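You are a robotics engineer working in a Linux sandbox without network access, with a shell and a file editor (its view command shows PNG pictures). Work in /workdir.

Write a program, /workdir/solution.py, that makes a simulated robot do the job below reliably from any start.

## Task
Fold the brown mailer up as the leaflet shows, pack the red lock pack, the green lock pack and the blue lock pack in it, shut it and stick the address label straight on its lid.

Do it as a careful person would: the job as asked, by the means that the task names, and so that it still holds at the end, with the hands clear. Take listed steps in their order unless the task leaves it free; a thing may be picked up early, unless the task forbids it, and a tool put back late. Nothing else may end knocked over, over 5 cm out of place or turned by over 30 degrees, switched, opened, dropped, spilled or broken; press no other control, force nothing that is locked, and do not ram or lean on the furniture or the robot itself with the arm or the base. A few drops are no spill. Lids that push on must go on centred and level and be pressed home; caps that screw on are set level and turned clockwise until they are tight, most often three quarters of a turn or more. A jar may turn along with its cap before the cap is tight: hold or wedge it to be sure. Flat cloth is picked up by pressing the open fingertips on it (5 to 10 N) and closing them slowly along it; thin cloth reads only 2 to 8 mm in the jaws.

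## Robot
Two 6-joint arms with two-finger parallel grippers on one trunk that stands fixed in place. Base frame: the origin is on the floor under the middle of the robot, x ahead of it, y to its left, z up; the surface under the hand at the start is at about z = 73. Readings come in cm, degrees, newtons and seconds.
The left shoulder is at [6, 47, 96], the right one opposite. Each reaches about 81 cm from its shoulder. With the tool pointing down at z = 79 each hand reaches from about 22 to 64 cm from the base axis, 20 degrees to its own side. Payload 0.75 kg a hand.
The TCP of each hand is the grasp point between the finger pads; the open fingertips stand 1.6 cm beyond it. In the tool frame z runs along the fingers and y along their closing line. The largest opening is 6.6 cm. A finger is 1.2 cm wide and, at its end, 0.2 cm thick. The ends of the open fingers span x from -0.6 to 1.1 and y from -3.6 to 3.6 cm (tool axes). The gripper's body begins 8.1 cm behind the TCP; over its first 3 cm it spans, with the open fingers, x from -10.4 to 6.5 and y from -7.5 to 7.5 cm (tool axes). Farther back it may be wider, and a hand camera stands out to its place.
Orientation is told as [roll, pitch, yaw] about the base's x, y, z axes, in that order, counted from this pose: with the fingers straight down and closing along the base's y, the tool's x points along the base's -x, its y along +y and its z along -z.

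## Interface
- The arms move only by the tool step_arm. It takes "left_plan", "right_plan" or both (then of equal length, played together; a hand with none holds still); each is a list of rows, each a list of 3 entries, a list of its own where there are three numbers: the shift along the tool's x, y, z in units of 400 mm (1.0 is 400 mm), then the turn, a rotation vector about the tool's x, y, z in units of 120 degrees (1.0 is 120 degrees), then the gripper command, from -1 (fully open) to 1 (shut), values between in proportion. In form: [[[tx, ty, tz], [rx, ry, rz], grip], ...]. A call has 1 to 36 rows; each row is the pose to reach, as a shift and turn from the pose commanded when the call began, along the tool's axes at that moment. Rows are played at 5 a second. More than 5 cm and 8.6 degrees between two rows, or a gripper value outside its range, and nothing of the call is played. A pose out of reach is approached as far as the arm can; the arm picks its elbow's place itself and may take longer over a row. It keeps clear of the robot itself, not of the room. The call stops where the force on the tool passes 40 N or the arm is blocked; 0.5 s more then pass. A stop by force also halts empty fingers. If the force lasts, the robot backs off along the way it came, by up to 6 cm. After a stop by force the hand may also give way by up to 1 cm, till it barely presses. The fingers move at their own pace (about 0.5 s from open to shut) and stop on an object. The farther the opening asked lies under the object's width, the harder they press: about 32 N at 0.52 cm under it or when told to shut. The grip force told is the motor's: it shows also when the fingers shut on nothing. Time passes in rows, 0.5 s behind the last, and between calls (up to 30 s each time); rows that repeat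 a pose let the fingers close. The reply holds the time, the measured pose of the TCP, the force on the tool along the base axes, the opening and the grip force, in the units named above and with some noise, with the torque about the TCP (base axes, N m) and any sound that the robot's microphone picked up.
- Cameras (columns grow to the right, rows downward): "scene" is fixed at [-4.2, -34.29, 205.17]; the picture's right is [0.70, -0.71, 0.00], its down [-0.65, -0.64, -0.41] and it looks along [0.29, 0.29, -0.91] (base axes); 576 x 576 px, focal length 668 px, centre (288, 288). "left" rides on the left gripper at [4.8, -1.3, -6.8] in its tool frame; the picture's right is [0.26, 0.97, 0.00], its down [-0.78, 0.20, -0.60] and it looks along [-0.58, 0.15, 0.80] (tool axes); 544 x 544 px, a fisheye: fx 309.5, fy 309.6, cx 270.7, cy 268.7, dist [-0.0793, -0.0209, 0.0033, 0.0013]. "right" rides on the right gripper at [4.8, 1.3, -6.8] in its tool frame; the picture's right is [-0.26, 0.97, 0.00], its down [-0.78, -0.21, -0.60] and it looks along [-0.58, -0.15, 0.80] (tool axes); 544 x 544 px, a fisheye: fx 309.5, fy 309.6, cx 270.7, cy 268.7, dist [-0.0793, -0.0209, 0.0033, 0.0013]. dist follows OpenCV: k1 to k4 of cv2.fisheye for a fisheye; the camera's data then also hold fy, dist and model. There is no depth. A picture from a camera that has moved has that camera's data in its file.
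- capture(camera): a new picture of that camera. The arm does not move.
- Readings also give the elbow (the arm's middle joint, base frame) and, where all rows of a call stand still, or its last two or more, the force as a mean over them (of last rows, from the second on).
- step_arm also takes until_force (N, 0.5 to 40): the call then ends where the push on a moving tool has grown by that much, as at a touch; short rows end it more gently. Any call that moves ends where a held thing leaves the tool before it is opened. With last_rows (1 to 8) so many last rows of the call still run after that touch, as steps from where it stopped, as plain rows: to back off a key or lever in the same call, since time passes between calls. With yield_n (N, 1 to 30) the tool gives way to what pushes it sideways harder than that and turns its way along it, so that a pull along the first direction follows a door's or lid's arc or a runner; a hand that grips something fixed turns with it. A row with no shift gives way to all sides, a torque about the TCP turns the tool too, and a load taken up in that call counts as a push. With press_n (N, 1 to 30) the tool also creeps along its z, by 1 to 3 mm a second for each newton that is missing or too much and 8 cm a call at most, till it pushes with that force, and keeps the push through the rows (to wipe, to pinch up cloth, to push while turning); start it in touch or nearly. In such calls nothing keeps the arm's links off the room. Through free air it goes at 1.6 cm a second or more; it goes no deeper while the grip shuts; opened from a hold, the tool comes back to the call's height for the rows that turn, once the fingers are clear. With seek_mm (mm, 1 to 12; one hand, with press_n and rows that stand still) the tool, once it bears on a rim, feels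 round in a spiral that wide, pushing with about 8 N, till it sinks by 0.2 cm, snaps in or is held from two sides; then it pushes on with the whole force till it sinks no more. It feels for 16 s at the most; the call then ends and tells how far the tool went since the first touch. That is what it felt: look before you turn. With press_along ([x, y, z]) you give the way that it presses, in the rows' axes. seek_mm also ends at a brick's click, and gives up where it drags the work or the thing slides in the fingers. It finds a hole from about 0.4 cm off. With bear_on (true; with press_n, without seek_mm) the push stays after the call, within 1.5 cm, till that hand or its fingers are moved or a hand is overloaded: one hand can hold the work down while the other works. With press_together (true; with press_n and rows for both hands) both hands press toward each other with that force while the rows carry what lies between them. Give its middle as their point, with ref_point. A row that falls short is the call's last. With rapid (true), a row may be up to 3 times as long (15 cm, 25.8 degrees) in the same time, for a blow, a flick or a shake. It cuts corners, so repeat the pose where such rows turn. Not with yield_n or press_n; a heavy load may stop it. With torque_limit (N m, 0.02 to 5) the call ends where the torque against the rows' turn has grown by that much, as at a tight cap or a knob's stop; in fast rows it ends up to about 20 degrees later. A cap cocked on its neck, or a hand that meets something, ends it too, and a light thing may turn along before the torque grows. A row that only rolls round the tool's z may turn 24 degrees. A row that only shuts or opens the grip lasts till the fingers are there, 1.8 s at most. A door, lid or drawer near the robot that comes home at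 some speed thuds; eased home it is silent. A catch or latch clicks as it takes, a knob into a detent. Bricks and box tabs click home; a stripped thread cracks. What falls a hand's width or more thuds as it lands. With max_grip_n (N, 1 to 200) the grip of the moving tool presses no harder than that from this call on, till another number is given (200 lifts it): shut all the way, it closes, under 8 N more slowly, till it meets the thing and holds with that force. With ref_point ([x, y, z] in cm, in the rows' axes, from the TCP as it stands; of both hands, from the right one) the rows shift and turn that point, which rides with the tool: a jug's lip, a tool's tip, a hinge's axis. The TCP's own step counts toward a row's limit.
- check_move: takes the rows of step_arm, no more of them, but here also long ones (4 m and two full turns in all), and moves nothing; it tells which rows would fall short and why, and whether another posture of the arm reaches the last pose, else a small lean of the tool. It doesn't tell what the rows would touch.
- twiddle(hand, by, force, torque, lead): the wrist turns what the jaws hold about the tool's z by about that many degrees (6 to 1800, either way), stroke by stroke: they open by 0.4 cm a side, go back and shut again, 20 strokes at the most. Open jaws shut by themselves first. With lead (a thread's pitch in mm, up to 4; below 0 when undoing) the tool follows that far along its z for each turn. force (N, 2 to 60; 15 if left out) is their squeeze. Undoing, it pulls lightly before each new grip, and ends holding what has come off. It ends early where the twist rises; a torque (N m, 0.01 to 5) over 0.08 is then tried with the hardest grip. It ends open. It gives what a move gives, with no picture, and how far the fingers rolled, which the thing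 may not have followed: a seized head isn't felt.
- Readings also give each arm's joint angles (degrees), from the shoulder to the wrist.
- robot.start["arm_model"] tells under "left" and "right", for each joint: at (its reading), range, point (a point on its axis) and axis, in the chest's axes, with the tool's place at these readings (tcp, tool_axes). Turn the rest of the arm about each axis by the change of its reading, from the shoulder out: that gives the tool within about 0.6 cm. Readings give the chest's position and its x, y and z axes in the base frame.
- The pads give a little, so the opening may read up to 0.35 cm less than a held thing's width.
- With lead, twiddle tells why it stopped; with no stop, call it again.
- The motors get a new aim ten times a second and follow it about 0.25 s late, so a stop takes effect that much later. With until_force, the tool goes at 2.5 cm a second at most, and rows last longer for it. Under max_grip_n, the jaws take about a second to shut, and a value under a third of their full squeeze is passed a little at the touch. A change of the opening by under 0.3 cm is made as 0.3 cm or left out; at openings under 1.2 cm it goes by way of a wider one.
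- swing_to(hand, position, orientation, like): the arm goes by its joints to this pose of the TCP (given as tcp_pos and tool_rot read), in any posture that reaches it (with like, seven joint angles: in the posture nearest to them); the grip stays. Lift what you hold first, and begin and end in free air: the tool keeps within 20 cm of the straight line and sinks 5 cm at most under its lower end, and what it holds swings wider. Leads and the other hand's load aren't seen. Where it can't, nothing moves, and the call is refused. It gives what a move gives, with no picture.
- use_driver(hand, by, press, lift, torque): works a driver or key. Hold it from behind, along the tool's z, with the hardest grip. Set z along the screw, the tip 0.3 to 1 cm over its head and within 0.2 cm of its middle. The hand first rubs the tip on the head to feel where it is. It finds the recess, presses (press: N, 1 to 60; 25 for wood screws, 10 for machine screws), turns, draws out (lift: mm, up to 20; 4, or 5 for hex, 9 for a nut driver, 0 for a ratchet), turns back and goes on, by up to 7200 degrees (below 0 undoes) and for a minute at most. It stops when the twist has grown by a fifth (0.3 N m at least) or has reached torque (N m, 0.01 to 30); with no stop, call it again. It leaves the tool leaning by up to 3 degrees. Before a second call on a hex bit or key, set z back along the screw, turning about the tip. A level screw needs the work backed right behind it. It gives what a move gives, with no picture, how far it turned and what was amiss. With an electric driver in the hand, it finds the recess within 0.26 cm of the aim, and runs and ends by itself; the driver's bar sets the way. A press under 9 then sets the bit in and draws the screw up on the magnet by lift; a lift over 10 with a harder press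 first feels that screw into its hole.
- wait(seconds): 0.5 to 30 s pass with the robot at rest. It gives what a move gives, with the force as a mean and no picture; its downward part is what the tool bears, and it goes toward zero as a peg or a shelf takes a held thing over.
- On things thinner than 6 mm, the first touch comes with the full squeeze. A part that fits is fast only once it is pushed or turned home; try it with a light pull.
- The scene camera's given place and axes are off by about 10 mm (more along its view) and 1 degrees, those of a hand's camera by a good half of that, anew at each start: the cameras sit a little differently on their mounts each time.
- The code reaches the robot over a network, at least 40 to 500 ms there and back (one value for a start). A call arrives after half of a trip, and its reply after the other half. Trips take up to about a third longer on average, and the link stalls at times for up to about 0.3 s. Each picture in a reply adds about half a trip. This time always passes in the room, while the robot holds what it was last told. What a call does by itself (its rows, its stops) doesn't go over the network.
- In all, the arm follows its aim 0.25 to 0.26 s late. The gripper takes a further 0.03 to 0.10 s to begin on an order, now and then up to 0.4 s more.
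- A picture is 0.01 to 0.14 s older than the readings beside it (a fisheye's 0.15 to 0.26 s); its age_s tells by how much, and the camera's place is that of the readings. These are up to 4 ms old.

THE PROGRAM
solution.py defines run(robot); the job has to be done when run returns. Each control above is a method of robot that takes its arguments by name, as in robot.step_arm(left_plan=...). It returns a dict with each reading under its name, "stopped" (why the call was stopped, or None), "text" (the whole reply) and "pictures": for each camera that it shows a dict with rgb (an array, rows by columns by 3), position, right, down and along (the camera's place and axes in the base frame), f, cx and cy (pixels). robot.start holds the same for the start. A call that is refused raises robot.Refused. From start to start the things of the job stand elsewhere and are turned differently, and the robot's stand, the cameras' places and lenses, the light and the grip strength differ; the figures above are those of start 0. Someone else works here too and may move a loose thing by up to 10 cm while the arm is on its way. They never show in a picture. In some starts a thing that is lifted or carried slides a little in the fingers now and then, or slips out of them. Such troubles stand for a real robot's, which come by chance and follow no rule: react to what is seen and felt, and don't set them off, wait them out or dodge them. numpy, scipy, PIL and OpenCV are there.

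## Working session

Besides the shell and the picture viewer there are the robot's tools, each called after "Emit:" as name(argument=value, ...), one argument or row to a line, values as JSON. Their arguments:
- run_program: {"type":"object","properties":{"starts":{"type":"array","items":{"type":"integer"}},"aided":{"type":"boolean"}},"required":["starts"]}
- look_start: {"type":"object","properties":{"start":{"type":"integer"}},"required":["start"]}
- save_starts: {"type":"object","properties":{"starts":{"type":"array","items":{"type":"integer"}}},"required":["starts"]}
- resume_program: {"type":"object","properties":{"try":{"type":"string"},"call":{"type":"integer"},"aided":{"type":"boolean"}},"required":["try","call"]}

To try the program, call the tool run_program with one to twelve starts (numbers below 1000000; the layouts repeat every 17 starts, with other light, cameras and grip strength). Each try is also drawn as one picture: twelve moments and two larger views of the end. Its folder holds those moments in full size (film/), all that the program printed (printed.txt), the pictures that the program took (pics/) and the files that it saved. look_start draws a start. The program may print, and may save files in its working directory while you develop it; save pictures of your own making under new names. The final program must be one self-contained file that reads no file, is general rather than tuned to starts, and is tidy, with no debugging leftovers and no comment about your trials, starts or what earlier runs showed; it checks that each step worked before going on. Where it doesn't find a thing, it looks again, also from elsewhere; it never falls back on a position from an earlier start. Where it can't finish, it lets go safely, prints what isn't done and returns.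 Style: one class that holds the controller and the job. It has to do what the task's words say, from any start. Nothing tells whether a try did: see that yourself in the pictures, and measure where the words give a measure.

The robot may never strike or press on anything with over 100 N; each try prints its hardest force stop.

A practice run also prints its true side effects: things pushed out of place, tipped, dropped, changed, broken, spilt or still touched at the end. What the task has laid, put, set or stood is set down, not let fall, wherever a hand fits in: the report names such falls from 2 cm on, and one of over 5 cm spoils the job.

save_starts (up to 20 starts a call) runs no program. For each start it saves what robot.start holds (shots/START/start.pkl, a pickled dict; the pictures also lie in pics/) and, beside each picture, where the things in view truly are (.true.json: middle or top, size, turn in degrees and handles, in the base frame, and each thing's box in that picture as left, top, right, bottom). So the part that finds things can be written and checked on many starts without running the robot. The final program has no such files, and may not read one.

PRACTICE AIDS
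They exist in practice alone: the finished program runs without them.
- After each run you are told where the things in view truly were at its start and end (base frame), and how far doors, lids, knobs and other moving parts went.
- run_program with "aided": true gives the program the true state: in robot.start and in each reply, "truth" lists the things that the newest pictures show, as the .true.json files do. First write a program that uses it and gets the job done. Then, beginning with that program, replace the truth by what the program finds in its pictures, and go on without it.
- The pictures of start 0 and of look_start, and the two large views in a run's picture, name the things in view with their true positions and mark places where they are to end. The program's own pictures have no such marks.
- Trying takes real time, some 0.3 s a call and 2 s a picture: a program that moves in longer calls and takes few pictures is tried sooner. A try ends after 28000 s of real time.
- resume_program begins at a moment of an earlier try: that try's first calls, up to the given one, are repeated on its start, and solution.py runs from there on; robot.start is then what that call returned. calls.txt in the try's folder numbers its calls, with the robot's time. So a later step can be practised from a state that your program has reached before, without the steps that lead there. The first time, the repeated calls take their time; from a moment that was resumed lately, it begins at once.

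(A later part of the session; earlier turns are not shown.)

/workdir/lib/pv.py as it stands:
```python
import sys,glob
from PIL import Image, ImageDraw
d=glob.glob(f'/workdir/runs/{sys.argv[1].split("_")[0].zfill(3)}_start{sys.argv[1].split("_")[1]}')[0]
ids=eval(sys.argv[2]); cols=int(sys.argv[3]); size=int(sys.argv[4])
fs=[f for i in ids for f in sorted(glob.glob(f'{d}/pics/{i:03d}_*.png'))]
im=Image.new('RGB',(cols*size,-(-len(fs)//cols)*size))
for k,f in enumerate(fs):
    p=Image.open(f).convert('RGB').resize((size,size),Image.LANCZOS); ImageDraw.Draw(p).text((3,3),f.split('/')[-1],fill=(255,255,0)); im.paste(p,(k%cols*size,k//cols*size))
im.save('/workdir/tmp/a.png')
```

```bash
cd /workdir && cat src/40_packs.py src/80_job.py
```

```text
    # ------------------------------------------------------------------ handling the packs

    def pack_grasp(self, pack, yaw, pitch, height=0.0, width=OPEN):
        return self.tip('left', [0, 0, 0.85 + height], [0, pitch, yaw], width, place=pack)

    def choose_grasp(self, pack, goals):
        """The grasp (yaw, pitch) and the first of the goals that the left hand reaches with it."""
        def cost(place, yaw, pitch):
            pose = self.pack_grasp(place, yaw, pitch)[0]
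            x, y, z = carry(pose, np.concatenate(self.hand_blocks(OPEN))).T
            leaflet = np.minimum(x - 60 - 0.3 * (z - TABLE), min(27, place[1, 3]) - y).max()
            along, across, ahead = carry(inverse(lid), np.stack([x, y, z], 1)).T
            behind = np.min([along - 12, 30 - along, 14 - np.abs(across), 0.5 - ahead], 0).max()
            return self.strain('left', pose) + 0.3 * max(0, leaflet) + 0.3 * max(0, behind)

        lid = self.panel_poses(self.box, self.fold)[NAMES.index('lid')]
        grasps = [(yaw, pitch) for pitch in (0, 12, -12, 25, -25, 35, -35) for yaw in (0, 180)]
        costs = {grasp: cost(pack, *grasp) + abs(grasp[1]) / 200 for grasp in grasps}
        options = []
        for goal in goals:
            for grasp in sorted(grasps, key=costs.get)[:6]:
                options.append((costs[grasp] + cost(goal, *grasp), grasp, goal))
                if options[-1][0] < 0.3:
                    return options[-1][1:]
        return min(options, key=lambda option: option[0])[1:]

    def in_box(self, place):
        """Whether a place is between the walls of the folded box."""
        return self.fold['right outer'] > 80 and (np.abs((inverse(self.box) @ place)[:2, 3]) < [5.9, 9.3]).all()

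    def rake(self, colour, way, hand, flat=True):
        """Slide a pack under the shut fingertips of a hand that is turned like this. One that is not flat is felt for."""
        def at(point, force=(0, 0, 0)):
            return frame(hand[:3, :3], point - hand[:3, :3] @ [0.25, 0, 1.6]), 0.0, np.array(force, float)

        top = self.packs[colour][:3, 3] + PACK[2] * UP
        self.go(left=[at(top + z * UP) for z in (9, 1 if flat else 6)])
        if not flat:
            self.move(left=at(top - 0.5 * UP), pace=0.5, touching=True, until_force=8)
            top[2] = carry(self.tool('left'), [0.25, 0, 1.6])[2]
        say('   rake',colour,top,way,flat)
        self.move(left=[at(top), at(top, -8 * UP), at(top + way, 3 * unit(way) - 8 * UP)], pace=1.0, touching=True)
        self.unhold('left', (TABLE + 11 - top[2]) * UP)
        self.packs[colour] = frame(None, way) @ self.packs[colour]

    def draw_out(self, colour):
        """Slide a pack that the jaws cannot get at toward the middle of the arm's reach."""
        top = self.packs[colour][:3, 3] + (PACK[2] - TABLE) * UP
        hands = [self.tip('left', top, [0, ahead, spin], place=FLOOR)[0] for spin in (0, 90) for ahead in (-15, 15, -25, 25, -35, 35)]
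        self.rake(colour, 6.5 * np.array([np.sign(42 - top[0]), 0, 0]), min(hands, key=lambda hand: round(self.strain('left', hand), 1)))
        self.find_packs([colour])

    def set_right(self, colour, grasp, goal):
        """Rake a fallen pack flat: toward its goal if it is in the box, else away from the nearest other one."""
        pack = self.packs[colour]
        nearest = min((place for name, place in self.packs.items() if name != colour), key=lambda place: apart(place, pack)[0])
        way = (goal - pack if self.in_box(pack) else pack - nearest)[:3, 3] * [1, 1, 0]
        self.rake(colour, 3.5 * unit(way), self.pack_grasp(pack, *grasp)[0], flat=False)

    def pick(self, colour, goals):
        """Take up a pack so that it can be set on one of the goals; gives the grasp and that goal."""
        for _ in range(12):
            before = self.packs[colour]
            grasp, goal = self.choose_grasp(before, goals)
            if not self.in_box(before) and self.strain('left', self.pack_grasp(before, *grasp)[0]) > 0.6:
                self.draw_out(colour)
                continue
            self.move(left=self.pack_grasp(before, *grasp, 8), pace=4.0, rest=2)
            view = self.picture('left')
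            sight = self.see_pack(view, colour)
            pack = sight[0] if sight else self.glimpse(view, colour)
            say('   pick',colour,sight and round(sight[1]),None if pack is None else (pack[:3,3],round(heading(pack))),grasp)
            if pack is None:
                self.find_packs([colour])
                continue
            pack = self.packs[colour] = pack if pack[:3, 0] @ before[:3, 0] > 0 else pack @ frame(turn([0, 0, 180]))
            if np.max(np.divide(apart(pack, before), [1.9, 15])) > 1:
                continue
            if not sight:
                self.set_right(colour, grasp, goal)
                continue
            width = 5.7 if self.in_box(pack) else OPEN
            self.go(left=self.pack_grasp(pack, *grasp, 2.2, width))
            self.move(left=self.pack_grasp(pack, *grasp, 0, width), pace=1.5)
            self.grip('left', 3.5)
            if self.holds_pack() and self.move(left=self.pack_grasp(pack, *grasp, 3, 3.5), touching=True):
                return grasp, goal
            self.grip('left', width)
            self.rise('left', 7)
        raise Failed(f'the {colour} pack could not be picked up')

    def holds_pack(self):
        return abs(self.now['left_width'] - PACK[1]) < 0.6

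    def set_down(self, colour, grasp, goal, way, width=OPEN):
        """Carry the held pack by way of some places, lower it on its goal and let go; whether it was held till then."""
        def go_to(place, height, within):
            for _ in range(2):
                if not self.holds_pack() or self.go(left=self.pack_grasp(place, *grasp, height, 3.5), within=within, resume=0):
                    return

        for place in way:
            go_to(place, 0, 1.5)
        go_to(goal, 2.6, 0.25)
        if self.holds_pack():
            self.move(left=self.pack_grasp(goal, *grasp, -0.1, 3.5), pace=1.0, touching=True, resume=0)
        done = self.holds_pack()
        last = self.tool('left') @ inverse(self.pack_grasp(frame(), *grasp)[0])
        self.packs[colour] = goal if done else on_table(*last[:2, 3], heading(last))
        self.grip('left', width)
        self.rise('left', 7 if done else max(1, TABLE + 11 - last[2, 3]))
        return done

    def find_packs(self, colours=COLOURS):
        """Look over the table with the left hand till these packs have been seen."""
        missing = list(colours)
        for point, angles in (([38, 20, 20], [0, 10, 0]), ([50, 18, 18], [0, 15, 0]), ([30, 24, 16], [0, 0, 0]),
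                              ([44, 24, 20], [10, -3, 70]), ([36, 4, 24], [10, 10, 0])):
            self.move(left=self.tip('left', point, angles, OPEN, place=FLOOR), pace=4.0, rest=2)
            seen = self.see_packs([self.picture('left')], missing)
            missing = [colour for colour in missing if colour not in seen]
            if not missing:
                return
        raise Failed(f'the {missing[0]} pack was not found')

    def clearance(self, place, zones, colour):
        """The gap between a pack at this place and the zones, and the room that it and its grasp have to spare beside the other packs."""
        rim = carry(place, [[x, y, 0] for x in np.linspace(-3.6, 3.6, 7) for y in np.linspace(-2.4, 2.4, 5)])
        fingers = carry(place, [[x, y, 0] for x in (-1.2, 1.2) for y in (-4.0, 4.0)])
        others = [carry(pack, corners(PACK)) for name, pack in self.packs.items() if name != colour]
        return (min(outside(zone, rim).min() for zone in zones),
                min(min(outside(other, rim).min() - 1.5, outside(other, fingers).min() - 0.4) for other in others))

    def parking_spots(self, colour, zones, ahead=np.arange(55.8, 24, -2.0)):
        """Places for a pack outside the zones: this far ahead, from the table's left edge on, or else on another pack."""
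        places = (on_table(x, y, 0) for x in ahead for y in np.arange(self.leftmost, 0, -0.5))
        spots = list(islice((place for place in places if min(self.clearance(place, zones, colour)) > 0.1), 4))
        piles = [frame(None, PACK[2] * UP) @ pack for name, pack in self.packs.items()
                 if name != colour and self.clearance(pack, zones, name)[0] > -0.5 and self.covered(name) in (None, colour)]
        piles.sort(key=lambda pile: 10 * pile[2, 3] - pile[1, 3] + 5 * max(0, pile[0, 3] - 58))
        return [spot @ frame(turn([0, 0, yaw])) for spot in spots or piles[:1] for yaw in (0, 180)]

    def covered(self, colour):
        """The pack that lies on this one, if any."""
        gaps = {name: pack[:3, 3] - self.packs[colour][:3, 3] for name, pack in self.packs.items()}
        return next((name for name, gap in gaps.items() if gap[2] > 1 and np.hypot(*gap[:2]) < 5), None)

    def put_aside(self, colour, spots):
        """Carry a pack, well above the others, to one of these places."""
        for _ in range(3 if spots else 0):
            grasp, goal = self.pick(colour, spots)
            height = max(pack[2, 3] for pack in self.packs.values()) + PACK[2] + 3.5
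            way = [frame(None, (height - place[2, 3]) * UP) @ place for place in (self.packs[colour], goal)]
            if self.set_down(colour, grasp, goal, way):
                return
        raise Failed(f'the {colour} pack could not be put aside')

    def make_room(self, zones, later=()):
        """Carry the packs out of these zones, to places that the later zones spare too.

        Packs that lie badly on the far side, where they all go, are lined up first, and no pile is left higher than need be.
        """
        def crowds(colour, areas):
            return self.clearance(self.packs[colour], areas, colour)[0] < -0.5

        def free_ground(colour):
            return [spot[1, 3] for spot in self.parking_spots(colour, all_zones) if spot[2, 3] < TABLE + 1]

        def blocks(colour):
            x, y, _ = carry(self.packs[colour], corners(PACK)).min(0)
            return 42 < x < 58.5 and (crowds(colour, all_zones) or y + 3.6 < max(free_ground(colour), default=y))

        all_zones = [*zones, *later]
        for _ in range(8):
            urgent = [colour for colour in COLOURS
                      if crowds(colour, zones) or self.packs[colour][2, 3] > TABLE + 3 and free_ground(colour)]
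            if not urgent:
                return
            colours = [colour for colour in COLOURS[::-1] if (colour in urgent or blocks(colour)) and not self.covered(colour)]
            spots = {colour: self.parking_spots(colour, all_zones) for colour in colours or urgent}
            colour = max(spots, key=lambda name: (len(spots[name]) > 0, max(44, self.packs[name][0, 3])))
            self.put_aside(colour, spots[colour] or self.parking_spots(colour, zones))
        raise Failed('the packs could not be put aside')

    def work_zones(self):
        """What the blank and the hands sweep while it is folded."""
        return [np.array([[x, y] for x in xs for y in (-40, self.line + reach)])
                for xs, reach in (((10, 51.5), 24.5), ((22, 50.5), 33), ((10, 58), 9))]

    def pack_in(self, colour, point):
        """Carry a pack round the open lid and set it on this point in the box; one that falls is taken up again."""
        def beside(x, height):
            return self.box @ frame(turn([-15, 0, 0]), [x, 22, height]) @ frame(spot[:3, :3])

        def over(place, height):
            return frame(None, (TABLE + height - place[2, 3]) * UP) @ place

        for _ in range(5):
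            box = self.box
            past = np.clip((inverse(box) @ self.packs[colour])[0, 3] - 6, 0, 19)
            self.move(left=[self.tip('left', [x, 23, 11], [15, -10, 0], OPEN) for x in (0, past)], pace=4.0)
            cover = self.covered(colour)
            if cover:
                self.put_aside(cover, self.parking_spots(cover, [carry(box, corners([90, 33, 0]))], (30, 48, 39)))
            grasp, goal = self.pick(colour, [box @ frame(turn([0, 0, yaw]), point) for yaw in (0, 180)])
            spot = inverse(box) @ goal
            self.look()
            self.box = box if self.near(box, 0.8, 2.5) else self.box
            goal = self.box @ spot
            way = [beside(past, 7), beside(0, 7), beside(0, 8.5), over(goal, 8.5)]
            start = [over(self.packs[colour], 8.5)] if self.in_box(self.packs[colour]) else way[:-1]
            if not self.set_down(colour, grasp, goal, start + way[-1:], 5.6):
                continue
            self.play([{'left': (self.sent['left'], OPEN)}] * 2)
            sight = self.see_pack(self.picture('left'), colour, point[2])
            say('  in', None if sight is None else ((inverse(self.box) @ sight[0])[:3, 3], heading(inverse(self.box) @ sight[0])))
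            self.move(left=[self.pack_grasp(place, *grasp, 1) for place in way[:1:-1]], pace=4.0)
            if sight and (np.abs(carry(inverse(self.box) @ sight[0], corners(PACK))[:, :2] - [1, 0]) < [5.4, 6.8]).all():
                self.packs[colour] = sight[0]
                return
        raise Failed(f'the {colour} pack could not be put in the box')

    # ------------------------------------------------------------------ the job, step by step

    def survey(self):
        self.calibrate()
        self.find_packs()
        self.find_label()
        self.leftmost = max(pack[1, 3] for pack in self.packs.values())
        self.line = min(1.0, self.leftmost - 19.5)

    def clear_table(self):
        """Put the packs where the blank and the hands won't meet them, and lay the blank square."""
        goal = on_table(27.7, self.line, 0)
        parts = ([(-6, 23), (6, 23)], [(-12.2, 14.5), (21, 14)], [(21, 8.2), (28, 7.8), (29.4, 5.8)])
        swept = [np.concatenate([carry(between(self.box, goal, share), [[x, s * y, 0] for x, y in part for s in (1, -1)])
                                 for share in (0, 0.5, 1)]) for part in parts]
        for zones, later in ((swept, self.work_zones()), (self.work_zones(), [])):
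            self.make_room(zones, later)
            self.park()
            self.look()
            self.bring(27.7)

    def raise_lid(self):
        """Crease the back wall, so that the lid stands off the table."""
        for _ in range(4):
            self.bring(27.7)
            self.open_flap('left', 'left wing', 12.5, 0, (19.9, 13.6), 5.4, 44, pitch=-22)
            self.clamp('right')
            self.swing_back_wall(95)
            self.peek('left')
            self.leave_lid(95, 52)
            self.unhold('right')
            self.park()
            self.look({'back': 60, 'left wing': 8, 'lid': 4})
            if self.fold['back'] > 27:
                return
        raise Failed('the lid could not be raised')

    def fold_front(self):
        for _ in range(4):
            self.bring(37.5)
            self.open_flap('right', 'front', 11, -90, (3.2, 12.2), 6.3, 40, squeeze=8, pitch=12, gap=0.4)
            self.hold('left', (3.5, 3.6), (26, 5, -78), 15)
            self.sweep_front_wall()
            self.unhold('left', (0, 4, 10))
            self.park()
            self.look({'front': 90, 'back': 5, 'left front ear': 35, 'right front ear': 35})
            if self.fold['front'] > 78:
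                return
        raise Failed('the front wall does not stay up')

    def fold_back(self):
        for peak, least in ((166, 87), (169, 86), (172, 84), (172, 80)):
            self.bring(31, 1.0)
            self.clamp('right')
            self.set_back_wall(peak)
            self.unhold('right')
            self.park()
            self.look({'back': 70, 'lid': 30, 'left back ear': 35, 'right back ear': 35, 'left wing': 8, 'front': 5})
            if self.fold['back'] > least:
                return
        raise Failed('the back wall does not stay up')

    def open_side(self, hand):
        self.open_flap(hand, f'{hand} inner', 11.5, 0, (-0.8, 22.55), 6.25, 44, pitch=-6, spin=180, gap=0.45)

    def open_sides(self):
        self.bring(37.5, 1.5)
        for hand in SIDE:
            self.open_side(hand)

    def fold_left_ears(self):
        for peak in (150, 158, 164, 164):
            walls = [wall for wall in ('back', 'front') if self.fold[f'left {wall} ear'] < 68]
            if not walls:
                return
            self.clamp('right', (-1.2, 14.0), 4.8)
            for wall in walls:
                self.sweep_ear('left', wall, peak)
            self.unhold('right', (0, 0, 12))
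            self.park()
            self.look({'left front ear': 140, 'left back ear': 140, 'front': 5, 'back': 5, 'lid': 5, 'left inner': 4})
        raise Failed('the left ears do not stay in')

    def fold_left_side(self):
        for _ in range(4):
            self.fold_left_ears()
            if self.fold['left inner'] < 10:
                self.open_side('left')
            self.go(right=[self.straddle(height, 6.2) for height in (12, 1.5)])
            self.move(right=[self.straddle(CARD, *step) for step in ((6.2, 0), (6.2, 14), (3.5, 14))],
                      pace=0.5, touching=True, rest=3)
            self.look({'lid': 5, 'left inner': 4})
            if self.roll_side('left'):
                self.latch('left')
            self.move(right=self.straddle(CARD, 6.2), touching=True)
            self.unhold('right', (0, 0, 12))
            self.park()
            if self.side_holds('left'):
                return
        raise Failed('the left side could not be rolled in')

    def side_holds(self, side):
        """See whether a side that was rolled in has stayed so, has sprung back or was missed."""
        def state(*angles):
            return {**self.fold, **{f'{side} {part}': angle for part, angle in
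                                    zip(('outer', 'top', 'inner', 'front ear', 'back ear'), (*angles, 87, 87))}}

        views = self.free_views()
        states = [{**state(90, 81, 98), 'front': 90, 'back': 89}, state(50, 35, 65), self.fold]
        fits = [self.track(views, self.box, fold, {'lid': 5})[3]['good'].mean() for fold in states]
        say('   side',side,'clicks',self.clicks,np.round(fits,2))
        fits[0] += 0.06 if self.clicks else -0.12
        best = int(np.argmax(fits))
        self.fold = states[best]
        loose = {'lid': 5, 'right inner': 5, 'right front ear': 5, 'right back ear': 5} if side == 'left' else {'lid': 5}
        if best:
            loose.update({f'{side} outer': 45, f'{side} top': 35, f'{side} inner': 30, 'back': 5})
        if best == 2:
            loose.update({f'{side} front ear': 30, f'{side} back ear': 30})
        self.look(loose, views)
        return best == 0

    def fold_right_ears(self):
        self.grasp_box()
        self.shift_box(self.right_side_place())
        self.look({'lid': 5, 'right inner': 5, 'right front ear': 25, 'right back ear': 25})
        for _ in range(3):
            walls = [wall for wall in ('front', 'back') if self.fold[f'right {wall} ear'] < 60]
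            if not walls:
                return
            for wall in walls:
                self.sweep_ear('right', wall, 152)
            self.park('right')
            self.look({'right front ear': 140, 'right back ear': 140, 'lid': 5, 'right inner': 4})
        raise Failed('the right ears do not stay in')

    def fold_right_side(self):
        for _ in range(4):
            if self.fold['right inner'] < 10:
                self.open_side('right')
            if self.roll_side('right'):
                self.latch('right')
            self.park('right')
            if self.side_holds('right'):
                self.put_box(on_table(32, self.line, 0))
                return
        raise Failed('the right side could not be rolled in')

    def pack(self):
        for colour, point in zip(COLOURS, ([0.7, -2.5, CARD], [0.7, 3.15, CARD], [0.7, 0.3, CARD + PACK[2]])):
            self.pack_in(colour, point)
        self.park()
        self.look({'lid': 5})

    def square_box(self):
        """Bring the open box back in front of the robot if it has strayed."""
        if not self.near(on_table(32, self.line, 0), 2.0, 8):
            self.grasp_box()
            self.put_box(on_table(32, self.line, 0))

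    def crease_lid(self):
        """Fold the tuck flap and both wings forward, one hand holding the lid for the other."""
        self.square_box()
        self.take_lid()
        self.crease_tuck()
        self.fold_wing('right')
        self.move(left=[self.lid_touch('left', 0, y, 0, width, 0) for y, width in ((6.5, 0), (6.5, 5), (6.5, 5), (17, 5))], touching=True)
        self.fold_wing('left')
        self.set_flaps(SIDE)

    def set_flaps(self, hands):
        """Give the wings that these hands pinch time to set, let go, and fold again what springs back too far."""
        for _ in range(3):
            self.dwell(14)
            self.move(**{hand: self.leave_wing(hand) for hand in hands}, pace=1.2, touching=True)
            self.fold['lid'] = -10
            self.park()
            self.look({'lid': 30, 'tuck': 45, 'left wing': 40, 'right wing': 40})
            hands = [hand for hand in SIDE if self.fold[f'{hand} wing'] < 84] or ['left'] * int(self.fold['tuck'] < 42)
            if not hands:
                return
            for hand in hands:
                self.fold_wing(hand)
            if hands == ['left'] and self.fold['tuck'] < 42:
                self.crease_tuck()
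        raise Failed('the flaps of the lid do not stay folded')

    def see_lid(self, loose):
        """Look at the box after a push on its lid, which may have moved either. While a pack shows, the lid is not shut."""
        self.park()
        views = self.free_views()
        self.look({'back': 1, **loose}, views, [{'lid': lid, 'tuck': 60} for lid in (5, 28, 50)])
        spots = [self.on_level(view, pixels, 3.0).mean(0) for view in views for colour in COLOURS
                 for pixels in self.patches(view, colour) if len(pixels) > 300]
        say('   packs show',[self.in_box(frame(None, spot)) for spot in spots])
        if self.fold['lid'] > 72 and any(self.in_box(frame(None, spot)) for spot in spots):
            self.fold.update(lid=28, tuck=60)
            self.look({'back': 1, 'lid': 30, 'tuck': 25}, views)

    def shut(self):
        """Bring the lid down in stages and tuck it in; what is seen after each decides the next."""
        for attempt in range(10):
            if not self.near(on_table(33, self.line, 0), 3.3, 12):
                self.centre_box(on_table(32, self.line, 0))
                self.see_lid({'lid': 12})
            if self.fold['lid'] < max(18, 29 - 3 * attempt):
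                self.tip_lid()
                self.see_lid({'lid': 45, 'tuck': 25})
                if self.fold['lid'] < 15:  # a wing has landed on its side wall
                    for hand in SIDE:
                        self.fold_wing(hand)
                    self.set_flaps(SIDE)
            elif self.fold['lid'] < 38:
                self.lower_lid()
                self.see_lid({'lid': 45, 'tuck': 4})
            else:
                home = self.tuck_in()
                self.see_lid({'lid': 55})
                if home and self.fold['lid'] > 72:
                    self.fold['lid'] = 91
                    return
                self.fold['tuck'] = 55
                self.look({'lid': 8, 'tuck': 40})
        raise Failed('the lid does not stay shut')

    def stick_label(self):
        """Take the label from its feeder to the lid; one that stays on the finger is laid again."""
        self.slide_shut_box(on_table(39.5, self.line, 0))
        self.park()
        self.look()
        self.peel_label()
        for _ in range(4):
            grip = self.held_label()
            if grip is None:
                self.find_label()
                self.peel_label()
                continue
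            self.lay_label(grip)
            label = self.label_on_lid()
            if label is not None:
                self.press_label(label)
                return
        raise Failed('the label could not be laid on the lid')

    def steps(self):
        """The steps, under what they achieve."""
        return {'folding the mailer': [self.survey, self.clear_table, self.raise_lid, self.fold_front, self.fold_back,
                                       self.open_sides, self.fold_left_ears, self.fold_left_side, self.fold_right_ears,
                                       self.fold_right_side],
                'packing it': [self.pack], 'shutting it': [self.crease_lid, self.shut], 'labelling it': [self.stick_label]}

    def withdraw(self):
        """Set down a pack that is still held, let go and take the hands clear."""
        if self.holds_pack() and self.now['left_grasp_force'] > 10:
            self.move(left=self.shifted('left', (TABLE + 2.2 - self.tool('left')[2, 3]) * UP), touching=True, until_force=15)
        self.restart(SIDE)
        self.move(**{hand: [self.shifted(hand, z * UP, OPEN) for z in (0, 0, 0, 8)] for hand in SIDE}, touching=True, max_grip_n=200)
        self.park()

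    def run(self):
        """Do the steps in their order; where one cannot be done, let go and tell what is left."""
        undone = self.steps()
        try:
            for name, steps in self.steps().items():
                for step in steps:
                    step()
                del undone[name]
        except (Failed, ValueError, self.robot.Refused) as error:
            print(f'Stopped, as {error}. Not done: {", ".join(undone)}.')
            self.withdraw()
        else:
            print('The mailer is folded, packed, shut and labelled.')
```

```bash
cd /workdir && cat src/50_fold.py
```

```text
    # ------------------------------------------------------------------ folding

    def spot(self, name, point, **angles):
        """Where in the box frame a point of a panel of the flat blank is, with some creases at other angles."""
        return carry(self.panel_poses(frame(), {**self.fold, **angles})[NAMES.index(name)], point)

    def catch_edge(self, hand, place, edge, length, squeeze, pitch=0, spin=0, gap=0.6):
        """Close one fingertip against a free edge while the other presses on the card; whether it grips.

        In the frame of this place the flap points toward the hand's own side.
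        """
        def at(roll, height, press=0.0, push=0.0):
            point = [edge[0], edge[1] + gap - OPEN / 2, height + 0.55 * abs(sin(pitch))]
            return self.tip(hand, point, [roll, pitch, spin], OPEN, place=place, force=[0, -push, -press])

        self.go(**{hand: [at(0, 5), at(0, 1.4)]})
        self.move(**{hand: [at(0, CARD), at(0, CARD, 10)]}, pace=0.7, touching=True)
        card = self.tip_at(hand, cos(spin))[2]
        self.move(**{hand: at(5, CARD, 10)}, touching=True)
        roll = np.clip(np.degrees((card - self.tip_at(hand, -cos(spin))[2] - 0.06) / (OPEN + 0.2)), -1, 4)
        self.move(**{hand: at(roll, CARD / 2, 16, 3)}, touching=True)
        self.play([{hand: (self.sent[hand], length - 1.8)}], max_grip_n=squeeze)
        say('   catch',squeeze,self.now[hand+'_width'],self.now[hand+'_grasp_force'],round(roll,1))
        return self.now[hand + '_width'] > length - 1.3

    def roll_up(self, hand, place, edge, length, most, **grasp):
        """Catch a flap's edge, roll it up as far as the arm reaches and let it go."""
        caught = self.catch_edge(hand, place, edge, length, **grasp)
        start, width, force = self.aimed(hand), self.width[hand], self.force[hand]
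        pivot = carry(place, [edge[0], SIDE[hand] * (edge[1] - length - 0.2), CARD / 2])

        def at(angle):
            rotation = turn(SIDE[hand] * angle * place[:3, 0])
            return frame(rotation, pivot - rotation @ pivot) @ start

        angle = caught * next((angle for angle in range(most, 20, -3) if self.strain(hand, at(angle)) < 0.3), 20)
        if caught:
            steps = (1, 2, 3.5, 6, *np.linspace(10, angle, angle // 4))
            self.move(**{hand: [(at(step), width, force) for step in steps]}, touching=True, rest=4)
            caught = self.now[hand + '_width'] > width + 0.4
        say('   roll',angle,caught,self.now[hand + '_width'])
        self.move(**{hand: [(at(angle), OPEN, share * force) for share in (0.3, 0)]}, touching=True, max_grip_n=200)
        self.move(**{hand: [self.shifted(hand, 3 * UP), (frame(None, 7 * UP) @ start, OPEN, np.zeros(3))]}, touching=True)
        return angle * caught

    def fork(self, angle, point, width=OPEN):
        """The left hand's waypoint with its lower fingertip on a point of the lid, the back wall being at this angle."""
        spin = np.interp(angle + self.fold['lid'], [0, 36, 150], [0, 40, 93])
        return self.tip('left', self.spot('lid', point, back=angle), [58, 0, spin], width, finger=-1)

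    def open_flap(self, hand, name, least, yaw, edge, length, most, squeeze=7, **grasp):
        """Roll a flap up by its edge till it stays open far enough for a finger; after a slip the grip is changed."""
        slips = 0
        for _ in range(10):
            if self.fold[name] > least:
                return
            angle = self.roll_up(hand, self.box @ frame(turn([0, 0, yaw])), edge, length, round(most - 0.7 * max(0, self.fold[name])),
                                 squeeze=squeeze + (0, 1, -1, 2)[slips % 4], **grasp)
            slips += not angle
            self.fold[name] = max(self.fold[name], 0.5 * (self.fold[name] + angle - 13))
            self.park(hand)
            self.look({name: 8, 'back': 4})
        raise Failed(f'the {name} flap could not be lifted off the table')

    def swing_back_wall(self, peak):
        """Push the back wall up to an angle with a finger behind the lid."""
        rest = self.fold['back']
        if rest < 15:
            x = 19.3
            self.go(left=[self.fork(0, [x, 16.5, z]) for z in (5, 0.7)])
            way = [self.fork(angle, [x, y, 0.45]) for angle, y in ((0, 14.5), (0, 9.0), (3, 8.4), (8, 7.6), (16, 7))]
        else:
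            x = 18.2
            self.go(left=[self.fork(rest, [x, 17, z]) for z in (2, -2.0)])
            way = [self.fork(rest, [x, 8.5, -2.0])]
        way += [self.fork(angle, [x, 7, 0]) for angle in (*np.arange(max(30, rest + 5), peak, 8), peak)]
        self.move(left=way, pace=1.2, touching=True)

    def leave_lid(self, start, rest):
        """Let the back wall swing back to its rest and draw the fingers out sideways."""
        way = [self.fork(angle, [18.5, 7, 0]) for angle in np.arange(start, rest - 15, -8)]
        self.move(left=way + [self.fork(rest - 15, [18.5, 18, 0])], pace=2.0, touching=True)
        self.fold['back'] = rest

    def bear_down(self, wall, press=0.0):
        """The left hand's waypoint that holds the back wall at this angle and pushes along the pinched lid."""
        slope = np.interp(wall, [92, 128, 150, 156, 166], [92, 74, 88, 92, 101])
        along = self.box[:3, :3] @ [cos(slope), 0, sin(slope)]
        return self.lid_pinch(wall, slope - wall, 0.3)[0], 0.0, -press * along

    def lid_pinch(self, wall, lid, width):
        """The left hand's waypoint with its far pad flat on the back of the lid."""
        place = self.box @ frame(turn([0, 90 - wall - lid, 0]), self.spot('back', [12.2, 0, CARD / 2], back=wall))
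        return self.tip('left', [CARD / 2 + 0.1, 7, 6], [54, 0, 90], width, -1, place)

    def set_back_wall(self, peak):
        """Overbend the back wall by pressing the lid down on it, edge on, and give the crease time to set."""
        def reached():
            return min(range(100, 180), key=lambda wall: apart(self.bear_down(wall)[0], self.tool('left'))[0])

        self.swing_back_wall(88)
        self.move(left=[self.lid_pinch(92, 0, width) for width in (5, 0.3)], pace=1.0, touching=True)
        self.grip('left', 0)
        self.where('left'); self.peek('left')
        self.move(left=[self.bear_down(wall, (wall - 98) / 4) for wall in range(98, 140, 8)], pace=0.4, touching=True)
        self.move(left=self.bear_down(148, 12), pace=0.4, touching=True)
        press = 16
        for force in np.linspace(30, 37, 16):
            done = self.move(left=self.bear_down(min(reached() + 4, peak + 3), press), pace=0.4, touching=True, rest=2)
            say('   bear',round(press,1),reached(),self.now['left_contact_force'])
            if reached() >= peak:
                break
            press = min(29, press + np.clip(0.6 * (force - np.linalg.norm(self.now['left_contact_force'])), -3, 3) if done else press - 3)
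        self.dwell(14)
        self.peek('left')
        self.move(left=[(self.lid_pinch(wall, 95 - wall, 0.3)[0], 0.0, np.zeros(3)) for wall in (154, 145)], pace=1.0, touching=True)
        self.move(left=[self.lid_pinch(118, -26, 2.5), self.lid_pinch(100, -30, 5)], pace=1.5, touching=True)
        self.fold.update({'back': 94, 'lid': -27, 'left back ear': -35, 'right back ear': -35})
        self.move(left=[self.fork(self.fold['back'], [18.5, y, -2]) for y in (7, 18)], pace=2.0, touching=True)

    def front_hook(self, angle, reach, drop=0.0, width=2.0):
        """The right hand's waypoint with its near fingertip behind the front wall."""
        point = [3.2, 5.9 + reach * cos(angle), CARD / 2 + reach * sin(angle) - drop]
        lean = np.interp(angle, [20, 60, 150], [2, 14, 8])
        return self.tip('right', point, [lean, 17, 0], width, -1, self.box @ frame(turn([0, 0, -90])))

    def sweep_front_wall(self, peak=146):
        """Hook the front wall's edge, push it over and give the crease time to set."""
        def hook(angles):
            return [self.front_hook(angle, 5.0, width=3.0) for angle in angles]

        rest = self.fold['front']
        if rest < 45:
            drop = min(1.3, 6.3 * sin(rest) - 0.6)
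            self.go(right=[self.front_hook(rest, 7.0, down, OPEN) for down in (-4, drop + 0.7 * sin(rest))])
            self.play([{'right': (self.sent['right'], 3.0)}], max_grip_n=4)
            width = self.now['right_width']
            way = [self.front_hook(angle, 7.1 - (OPEN - width) / 2, drop - 0.6 * max(0, sin(angle) - sin(rest)), width)
                   for angle in np.arange(rest + 2, 58, 5)]
            self.move(right=[(pose, 3.0, force) for pose, _, force in way], pace=0.8, touching=True)
            self.where('right',-1); self.peek('right')
        else:
            self.go(right=[self.front_hook(rest - 20, 6.0, down, 5) for down in (-5, 0)])
        self.move(right=hook(np.linspace(72, peak - 6, 8)), pace=1.0, touching=True, max_grip_n=200)
        aim = peak
        for _ in range(5):
            self.move(right=hook([aim]), pace=1.0, touching=True)
            x, _, z = self.tip_at('right', -1)
            short = peak - np.degrees(np.arctan2(z - CARD / 2, -x - 5.9))
            say('   front',round(aim),round(short,1),self.now['right_contact_force'])
            if short < 1.5:
                break
            aim = min(peak + 18, aim + short)
        self.dwell(18)
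        self.peek('right')
        self.move(right=hook(np.linspace(aim, 70, 7)) + [self.front_hook(70, 5, -6, 3.0)], pace=1.5, touching=True)
        self.fold.update({'front': 0.6 * peak, 'left front ear': -15, 'right front ear': -15})

    def ear_push(self, hand, wall, angle, lift=0.0):
        """The waypoint with the shut fingertips on the outside of an ear.

        The left ears are pushed low, to spare the walls, which nothing holds up yet.
        """
        name, back, low = f'{hand} {wall} ear', wall == 'back', hand == 'left'
        ahead = np.interp(angle, [-45, 0, 15, 70, 130], [0, 12, 14, -16, -20] if back else [-6, -12, -12, -6, -4])
        leans = [44, 46, 48] if low else [46, 30, 18] if back else [18, 18, 18]
        lean, height, reach = (np.interp(angle, [15, 80, 130], values)
                               for values in (leans, [7.4, 8.6, 8.2] if low else [8, 9.6, 9.8], [13.5, 13.1, 13.0]))
        upright = np.interp(angle, [-10, 15, 80], [self.fold[wall], 97, 94]) if low else 90
        point = self.spot(name, [height if back else -height, SIDE[hand] * reach, -0.3], **{wall: upright, name: max(angle, -40)})
        point[0] += np.sign(point[0]) * max(0, -40 - angle) / 10
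        return self.tip(hand, point * [1, SIDE[hand], 1] + lift * np.array([0, sin(lean), cos(lean)]), [lean, ahead, 0])

    def sweep_ear(self, hand, wall, peak):
        """Push an ear in, past its place."""
        name = f'{hand} {wall} ear'
        start = self.fold[name] - 25
        self.move(**{hand: [self.ear_push(hand, wall, start, lift) for lift in (8, 0)]})
        self.move(**{hand: [self.ear_push(hand, wall, angle) for angle in np.linspace(start + 16, peak, 13)]},
                  pace=1.2, touching=True, rest=8)
        self.peek(OTHER[hand],hand)
        self.move(**{hand: [self.ear_push(hand, wall, angle, lift) for angle, lift in ((100, 0), (70, 0.5), (60, 8))]},
                  touching=True)
        self.fold[name] = 0.56 * peak

    def side_touch(self, hand, y, z, lean, width, finger):
        """The waypoint with a fingertip here in the cross-section of this hand's side wall."""
        return self.tip(hand, [-0.8, y, z], [lean, np.interp(lean, [0, 25], [-14, -8]), 0], width, finger)

    def straddle(self, height, width, press=0):
        """The right hand's waypoint with one finger on the base and the other outside the front wall."""
        return self.tip('right', [-2.3, 5, height], [19, 3, -90], width, 1, force=-press * UP)

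    def wall_pinch(self, height, width, place=None, press=0):
        """The left hand's waypoint astride the finished left wall."""
        return self.tip('left', [-2, 9, height], [0, -15, 0], width, place=place, force=-press * UP)

    def grasp_box(self):
        """Take hold of the finished left wall."""
        for _ in range(3):
            self.go(left=[self.wall_pinch(height, 4.5) for height in (11, 7.5)])
            if self.move(left=self.wall_pinch(1.6, 4.5), pace=1.5):
                self.move(left=self.wall_pinch(1.6, 0), touching=True, rest=3)
                if 0.5 < self.now['left_width'] < 1.3:
                    return
            self.move(left=[self.shifted('left', z * UP, 4.5) for z in (0.1, 10)], touching=True)
            self.park()
            self.look()
        raise Failed('the box could not be taken hold of')

    def shift_box(self, goal):
        """Slide the box to a place by its left wall, which stays in the hand."""
        self.move(left=[self.wall_pinch(1.6, 0, between(self.box, goal, share), 3) for share in (0, 0.5, 1)],
                  pace=1.5, touching=True, rest=1)
        self.box = goal

    def put_box(self, goal):
        """Slide the box to a place and let go of its wall."""
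        self.shift_box(goal)
        self.move(left=[self.wall_pinch(height, 3) for height in (1.6, 1.6, 1.6, 10)], touching=True)
        self.park()
        self.look({'lid': 5})

    def right_side_place(self):
        """A place for the box where the right hand gets at its side, within reach and clear of the feeder."""
        def cost(place):
            poses = [place @ touch for touch in touches]
            cramped = max(self.strain('right', pose) for pose in poses) + self.strain('left', place @ hold)
            near = max(0, 2.0 - min(self.feeder_gap(pose) for pose in poses[:2]))
            return 5 * cramped + 3 * near + abs(heading(place)) / 12 + abs(place[0, 3] - 37) / 6 + abs(place[1, 3] - 6) / 8

        touches = [inverse(self.box) @ self.side_touch('right', *point)[0] for point in (
            (24.6, 1, 52, OPEN, -1), (20, 1, 52, OPEN, -1), (5.6, 6.7, -10, 0.4, 1), (8.5, 1.2, 0, 0.9, 1), (9, 8.3, 30, OPEN, -1))]
        hold = inverse(self.box) @ self.wall_pinch(1.6, 0)[0]
        return min((on_table(x, y, yaw) for x in (33, 36, 39) for y in range(2, 14, 2) for yaw in (0, 12)), key=cost)

    def roll_side(self, hand):
        """Raise a side wall, fold its inner half over the ears and pinch it flat against them; whether it lies flat."""
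        def follow(points, pace=1.0):
            done = self.move(**{hand: [self.side_touch(hand, *point) for point in points]}, pace=pace, touching=True, rest=1)
            self.where(hand,points[-1][-1],np.round(points[-1][:2],1))
            return done

        self.clicks = 0
        if self.fold[f'{hand} outer'] < 25:
            self.go(**{hand: [self.side_touch(hand, 24.6, z, 52, OPEN, -1) for z in (6, 0.75)]})
            arc = [(9.33 + 8.15 * cos(angle), CARD / 2 + 8.15 * sin(angle), np.interp(angle, [10, 90], [52, 30]), OPEN, -1)
                   for angle in (12, 24, 38, 52, 66, 80, 93)]
            follow([(17.6, 0.6, 52, OPEN, -1)] + arc + [(y, z, 30, OPEN, -1) for y, z in ((8.0, 7.7), (7.4, 7.2), (6.9, 6.7))])
            self.peek(hand)
            follow([(6.7, 6.7, 25, 0.4, -1)], 0.4)
            follow([(5.8, 6.7, -6, 0.4, 1)])
            follow([(5.7, 6.7, -12, 2.5, 1), (5.6, 6.7, -11, OPEN, 1)], 0.3)
            follow([(5.4, 5.6, 10, OPEN, 1), (5.3, 4.8, 3, 4.6, 1)], 0.8)
        else:  # it has sprung back: a push close to the top of the wall bends the first of the two creases further
            arc = [(9.33 + 5.4 * cos(angle), CARD / 2 + 5.4 * sin(angle), np.interp(angle, [40, 86], [52, 25]), OPEN, -1)
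                   for angle in np.linspace(self.fold[f'{hand} outer'] - 18, 86, 5)]
            self.go(**{hand: [self.side_touch(hand, arc[0][0] + off, arc[0][1] + off, *arc[0][2:]) for off in (5, 0)]})
            follow(arc + [(9.5, 5.6, 35, 2.2, -1)])
            self.peek(hand)
            follow([(9.5, 4.9, 22, 2.0, -1), (9.5, 4.3, 12, 2.0, -1)], 0.2)
        self.peek(hand)
        if hand == 'left':
            self.move(right=self.straddle(CARD, 4.3, 14), touching=True, rest=1)
        down, pinch = [(5.9, 3.6, 0, 3.7, 1), (6.9, 2.2, 0, 2.8, 1), (7.3, 1.3, 0, 2.6, 1)], [(8.95, 1.6, 0, 0, 0)]
        if (follow(down, 0.6) or follow(down[1:], 0.6)) and self.tip_at(hand)[2] < 2.6 and not follow(pinch, 0.15):
            follow(pinch, 0.15)
        flat = 0.6 < self.now[hand + '_width'] < 1.15
        self.peek(hand)
        if not flat:
            self.move(**{hand: [self.side_touch(hand, y, z, lean, OPEN, 1)
                                for y, z, lean in ((5.4, 5.6, 10), (6, 7, 15), (10, 11, 30), (12, 15, 30))]}, pace=1.2, touching=True)
        return flat

    def latch(self, hand):
        """Stroke down the pinched side wall, with a light grip that grows, till both its tabs have clicked into the base."""
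        def at(height, width, press=0):
            return *self.side_touch(hand, 9, height, 0, width, 0)[:2], -press * UP

        for squeeze in (7, 10, 13, 16, 16):
            if self.clicks > 1:
                break
            self.move(**{hand: [at(height, 1.7) for height in (1.6, 1.6, 1.6, 3)]}, pace=1.0, touching=True)
            self.move(**{hand: at(3, 0)}, touching=True, rest=5, max_grip_n=squeeze)
            self.move(**{hand: [at(2.5, 0, 8), at(0.9, 0, 8)]}, pace=0.4, touching=True, rest=1)
            self.where(hand,0,f'latch {squeeze}'); self.peek(hand)
        self.move(**{hand: [at(height, 3.5) for height in (1.2, 1.2, 1.2, 10)]}, touching=True, max_grip_n=200)
```

```bash
cd /workdir && ls runs | tail -14; cat lib/replay.py; cat tmp/r5.py; ls runs/105_114/pics | tr '\n' ' '; python3 lib/pv.py 105_114 "[202,203,210,211,222,223,235,236]" 4 400
```

```text
103_start100
104_start100
105_start112
105_start113
105_start114
105_start115
105_start116
105_start117
105_start118
105_start119
105_start120
105_start121
105_start122
105_start123
"""Offline: a calibrated job object for a try of the finished program, and its pictures as views."""
import sys,glob,json,pickle,os,copy,numpy as np
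from PIL import Image
from scipy.spatial.transform import Rotation
sys.path.insert(0,'/workdir/lib')
import builtins; builtins.say=print; builtins.lab=lambda *a:None
import job as J
np.set_printoptions(precision=2,suppress=True,linewidth=200)
class R: pass
class Replay(J.MailerJob):
    def __init__(s,name):
        n,k=name.split('_'); s.dir=f'/workdir/runs/{int(n):03d}_start{k}'
        r=R(); r.start=pickle.load(open(f'/workdir/shots/{k}/start.pkl','rb')); super().__init__(r); s.now=dict(s.now)
        s.ids=sorted({int(os.path.basename(f)[:3]) for f in glob.glob(s.dir+'/pics/*.png')})[1:]
        c=f'/workdir/tmp/cal_{name}.pkl'
        if os.path.exists(c): s.__dict__.update(pickle.load(open(c,'rb')))
        else:
            V=[v for i in range(0,10,2) for v in s.views(s.ids[i:i+2])]; print('adjust',s.adjust(V))
            pickle.dump({k:getattr(s,k) for k in('offset','mount_error','grey','box')},open(c,'wb'))
    def shot(s,i):
        f=glob.glob(f'{s.dir}/pics/{i:03d}_*.png')[0]; d=json.load(open(f[:-3]+'json')); d['rgb']=np.array(Image.open(f).convert('RGB')); return f[:-4].split('_')[-1],d
    def put(s,hand,pose,width=6.6):
        off=s.offset[hand]; s.offset[hand]=0*off; q=s.solve(hand,pose); s.offset[hand]=off
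        a=np.zeros(7); a[J.JOINTS]=q
        s.now.update({hand+'_joint angles':a,hand+'_tcp_pos':pose[:3,3],hand+'_width':width,hand+'_tool_rot':Rotation.from_matrix(pose[:3,:3]@J.DOWN).as_euler('xyz',degrees=True)})
    def views(s,ids):
        S=[s.shot(i) for i in ids]
        for h,d in S: s.put(h,s.camera_pose(d)@J.inverse(s.mount[h]))
        return [s.develop(h,d) for h,d in S]
    def park(s,*h): raise J.Failed('would park')
    def draw(s,views,f='/workdir/tmp/a.png',size=544):
        import cv2
        ims=[]
        for v in views:
            im=v['rgb'].copy(); p=s.contour(v,s.panel_poses(s.box,s.fold))[2]
            for x,y in p: cv2.circle(im,(int(x),int(y)),1,(0,255,0),-1)
            ims.append(im)
        return np.hstack(ims)
    def tell(s,*names): return (s.box[:2,3].round(1),round(J.heading(s.box),1),{n:round(s.fold[n]) for n in names})
import sys; sys.path.insert(0,'/workdir/lib')
from replay import *
from job import *
SH={'front':90,'back':90,'lid':91,'tuck':89,'left wing':95,'right wing':100,**{f'{s} {p}':a for s in J.SIDE for p,a in zip(('outer', 'top', 'inner', 'front ear', 'back ear'),(90,81,98,87,87))}}
for name,lab in (('101_105',(27.4,-43.7,-74)),('101_104',(46.4,-33.5,-112))):
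    j=Replay(name)
    k=-5 if name=='101_105' else -6
    j.fold.update(SH)
    j.box=J.on_table(39.5,1,0)
    V=j.views(j.ids[k:k+2]); j.look({},V)
    j.label=frame(turn([0,0,lab[2]+90]),[lab[0],lab[1],80.5])
    v=j.views([j.ids[k+2]])[0]; j.label=j.fit_label(v,j.label,[0,0,4,1,1,0.3])
    j.scoop(*j.choose_scoop())
    pose=j.label_over(j.label_place(),37,2)[0]; j.put('right',j.forward('right',j.solve('right',pose)-j.offset['right']),0)
    v=j.views([j.ids[k+3]])[0]
    j.go=j.move=lambda **k:None; j.picture=lambda h:v
    import time; t=time.time(); print(j.held_label(),time.time()-t)
    if name=='101_105':
        j.box=on_table(39.5,1,0)
        st={k:getattr(j,k) for k in('chain','mount','offset','mount_error','grey','box','fold','label','swing','sag','slack')}; st['line']=1.0
        j.look({},V); st['box']=j.box
        pickle.dump(st,open('tmp/st_105.pkl','wb'))
j=Replay('101_100'); j.fold.update(SH); j.fold.update({'lid':-10,'tuck':60,'left wing':89,'right wing':105}); j.box=on_table(32,-1,2); j.park=lambda *a:None
for i,pre,loose in ((470,{'lid':22},{'lid':45,'tuck':25}),(476,{'lid':50},{'lid':45,'tuck':25}),(492,{'lid':91,'tuck':89},{'lid':55})):
    j.fold.update(pre); V=j.views([i,i+1]); j.free_views=lambda:V
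    t=time.time(); print(i,j.see_lid(loose),j.tell('lid','tuck','back'),time.time()-t)
    st={k:copy.deepcopy(getattr(j,k)) for k in('chain','mount','offset','mount_error','grey','box','fold','label','swing','sag','slack')}; st['line']=-1.5
    pickle.dump(st,open(f'tmp/st_100_{i}.pkl','wb'))
for x in (23,25,32,38):
  for y in (-6,0,5):
    j.box=on_table(x,y,0); print(x,y,[round(j.strain(h,j.tip(h,[3,yy,z],[48,8,0])[0],0),1) for h in SIDE for yy,z in ((16,9),(9.6,3.2))])ls: cannot access 'runs/105_114/pics': No such file or directory
```

View /workdir/tmp/a.png

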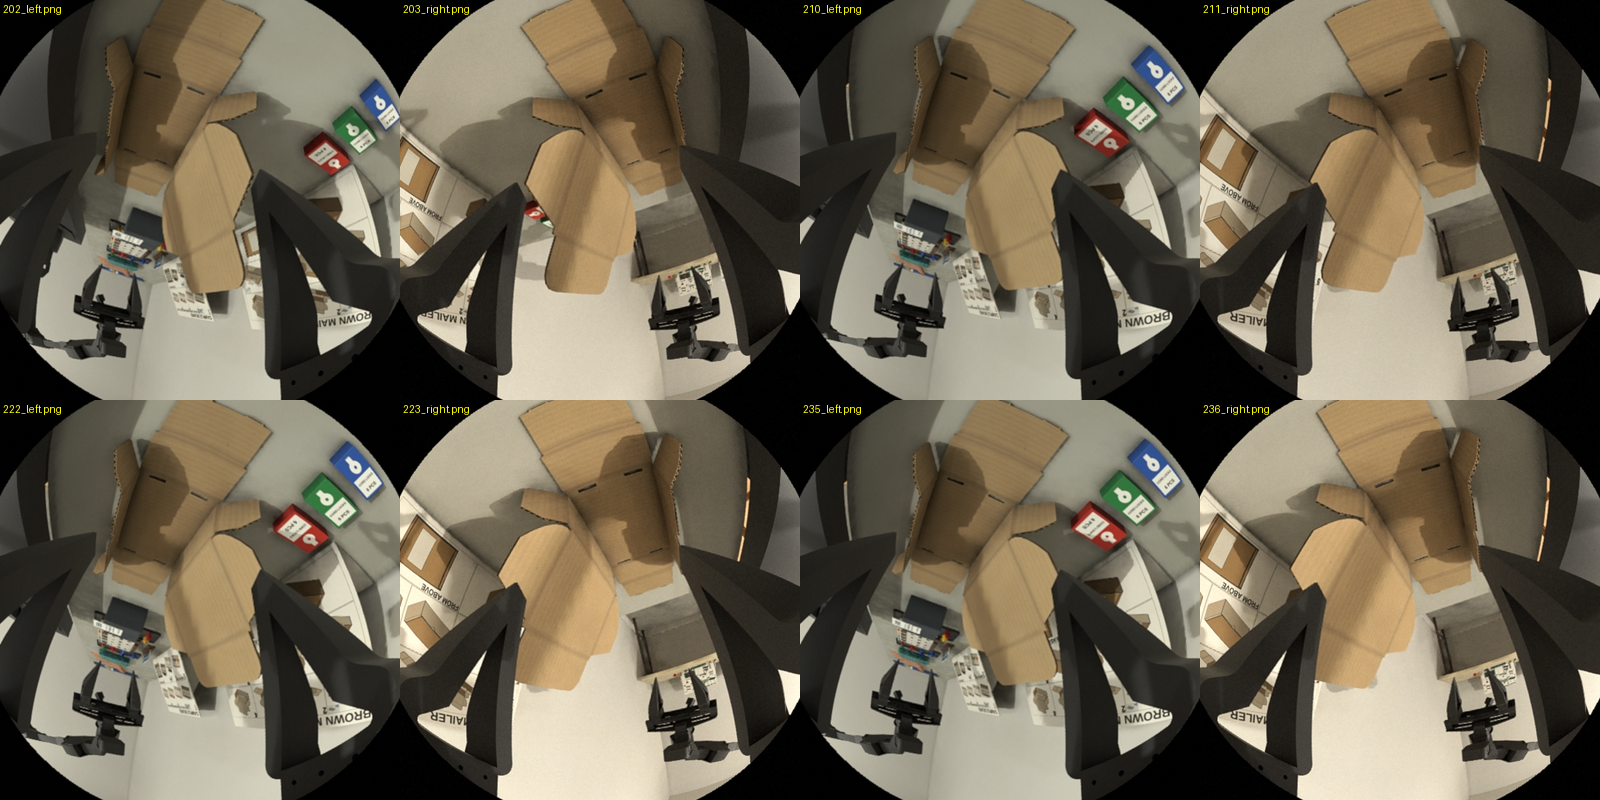

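```bash
cd /workdir && ls runs/105_start114/pics | grep png | tr '\n' ' '; echo; sed -n '200,300p' runs/105_start114/calls.txt | cut -c1-200
```

```text
000_left.png 000_right.png 000_scene.png 002_left.png 003_right.png 005_left.png 007_right.png 009_left.png 010_right.png 013_left.png 014_right.png 016_left.png 017_right.png 020_left.png 022_right.png 025_left.png 026_right.png 034_left.png 035_right.png 043_left.png 044_right.png 046_left.png 062_left.png 080_left.png 094_left.png 095_right.png 108_left.png 109_right.png 122_left.png 123_right.png 130_left.png 131_right.png 144_left.png 145_right.png 162_left.png 163_right.png 170_left.png 171_right.png 202_left.png 203_right.png 210_left.png 211_right.png 222_left.png 223_right.png 235_left.png 236_right.png 247_left.png 248_right.png 259_left.png 260_right.png 271_left.png 272_right.png 283_left.png 284_right.png 295_left.png 296_right.png 306_left.png 307_right.png 318_left.png 319_right.png 332_left.png 333_right.png 346_left.png 347_right.png 356_left.png 357_right.png 367_left.png 368_right.png 380_left.png 381_right.png 391_left.png 392_right.png 401_left.png 402_right.png 415_left.png 416_right.png 425_left.png 426_right.png 438_left.png 439_right.png 
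200 464.5 s capture
201 468.9 s step_arm
202 470.6 s step_arm
203 471.6 s step_arm
204 472.6 s step_arm
205 478.3 s step_arm
206 482.7 s step_arm
207 484.3 s step_arm
208 486.6 s step_arm
209 490.6 s step_arm
210 490.7 s capture
211 490.9 s capture
212 495.4 s step_arm
213 497.1 s step_arm
214 497.9 s step_arm
215 498.9 s step_arm
216 504.6 s step_arm
217 509.0 s step_arm
218 510.7 s step_arm
219 512.9 s step_arm
220 516.9 s step_arm
221 517.1 s capture
222 517.3 s capture
223 521.7 s step_arm
224 523.4 s step_arm
225 524.2 s step_arm
226 525.2 s step_arm
227 530.9 s step_arm
228 535.3 s step_arm
229 536.9 s step_arm
230 539.2 s step_arm
231 543.2 s step_arm
232 543.3 s capture
233 543.5 s capture
234 548.0 s step_arm
235 549.7 s step_arm
236 550.7 s step_arm
237 551.7 s step_arm
238 557.3 s step_arm
239 561.8 s step_arm
240 563.6 s step_arm
241 565.9 s step_arm
242 569.9 s step_arm
243 570.0 s capture
244 570.2 s capture
245 574.7 s step_arm
246 576.3 s step_arm
247 577.1 s step_arm
248 578.2 s step_arm
249 583.8 s step_arm
250 588.2 s step_arm
251 589.9 s step_arm
252 592.1 s step_arm
253 596.2 s step_arm
254 596.3 s capture
255 596.5 s capture
256 600.9 s step_arm
257 602.6 s step_arm
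258 603.6 s step_arm
259 604.6 s step_arm
260 610.2 s step_arm
261 614.7 s step_arm
262 616.3 s step_arm
263 618.6 s step_arm
264 622.6 s step_arm
265 622.7 s capture
266 622.9 s capture
267 627.6 s step_arm
268 629.2 s step_arm
269 630.1 s step_arm
270 631.1 s step_arm
271 636.7 s step_arm
272 641.2 s step_arm
273 642.8 s step_arm
274 645.1 s step_arm
275 649.1 s step_arm
276 649.2 s capture
277 649.4 s capture
278 653.9 s step_arm
279 654.7 s step_arm
280 655.7 s step_arm
281 657.3 s step_arm
282 658.1 s step_arm
283 659.2 s step_arm
284 664.8 s step_arm
285 669.2 s step_arm
286 670.9 s step_arm
287 673.2 s step_arm
288 677.2 s step_arm
289 677.4 s capture
290 677.6 s capture
291 682.0 s step_arm
292 682.8 s step_arm
293 683.7 s step_arm
294 685.3 s step_arm
295 686.1 s step_arm
296 687.2 s step_arm
297 692.8 s step_arm
298 697.2 s step_arm
299 698.9 s step_arm
300 701.1 s step_arm
```

```bash
cd /workdir && python3 lib/pv.py 105_114 "[247,248,259,260,271,272,283,284,295,296,306,307,318,319,332,333]" 4 400; sed -n '300,440p' runs/105_start114/calls.txt | cut -c1-200 | grep -v -E 'step_arm$|capture$'
```

```text
(no output)
```

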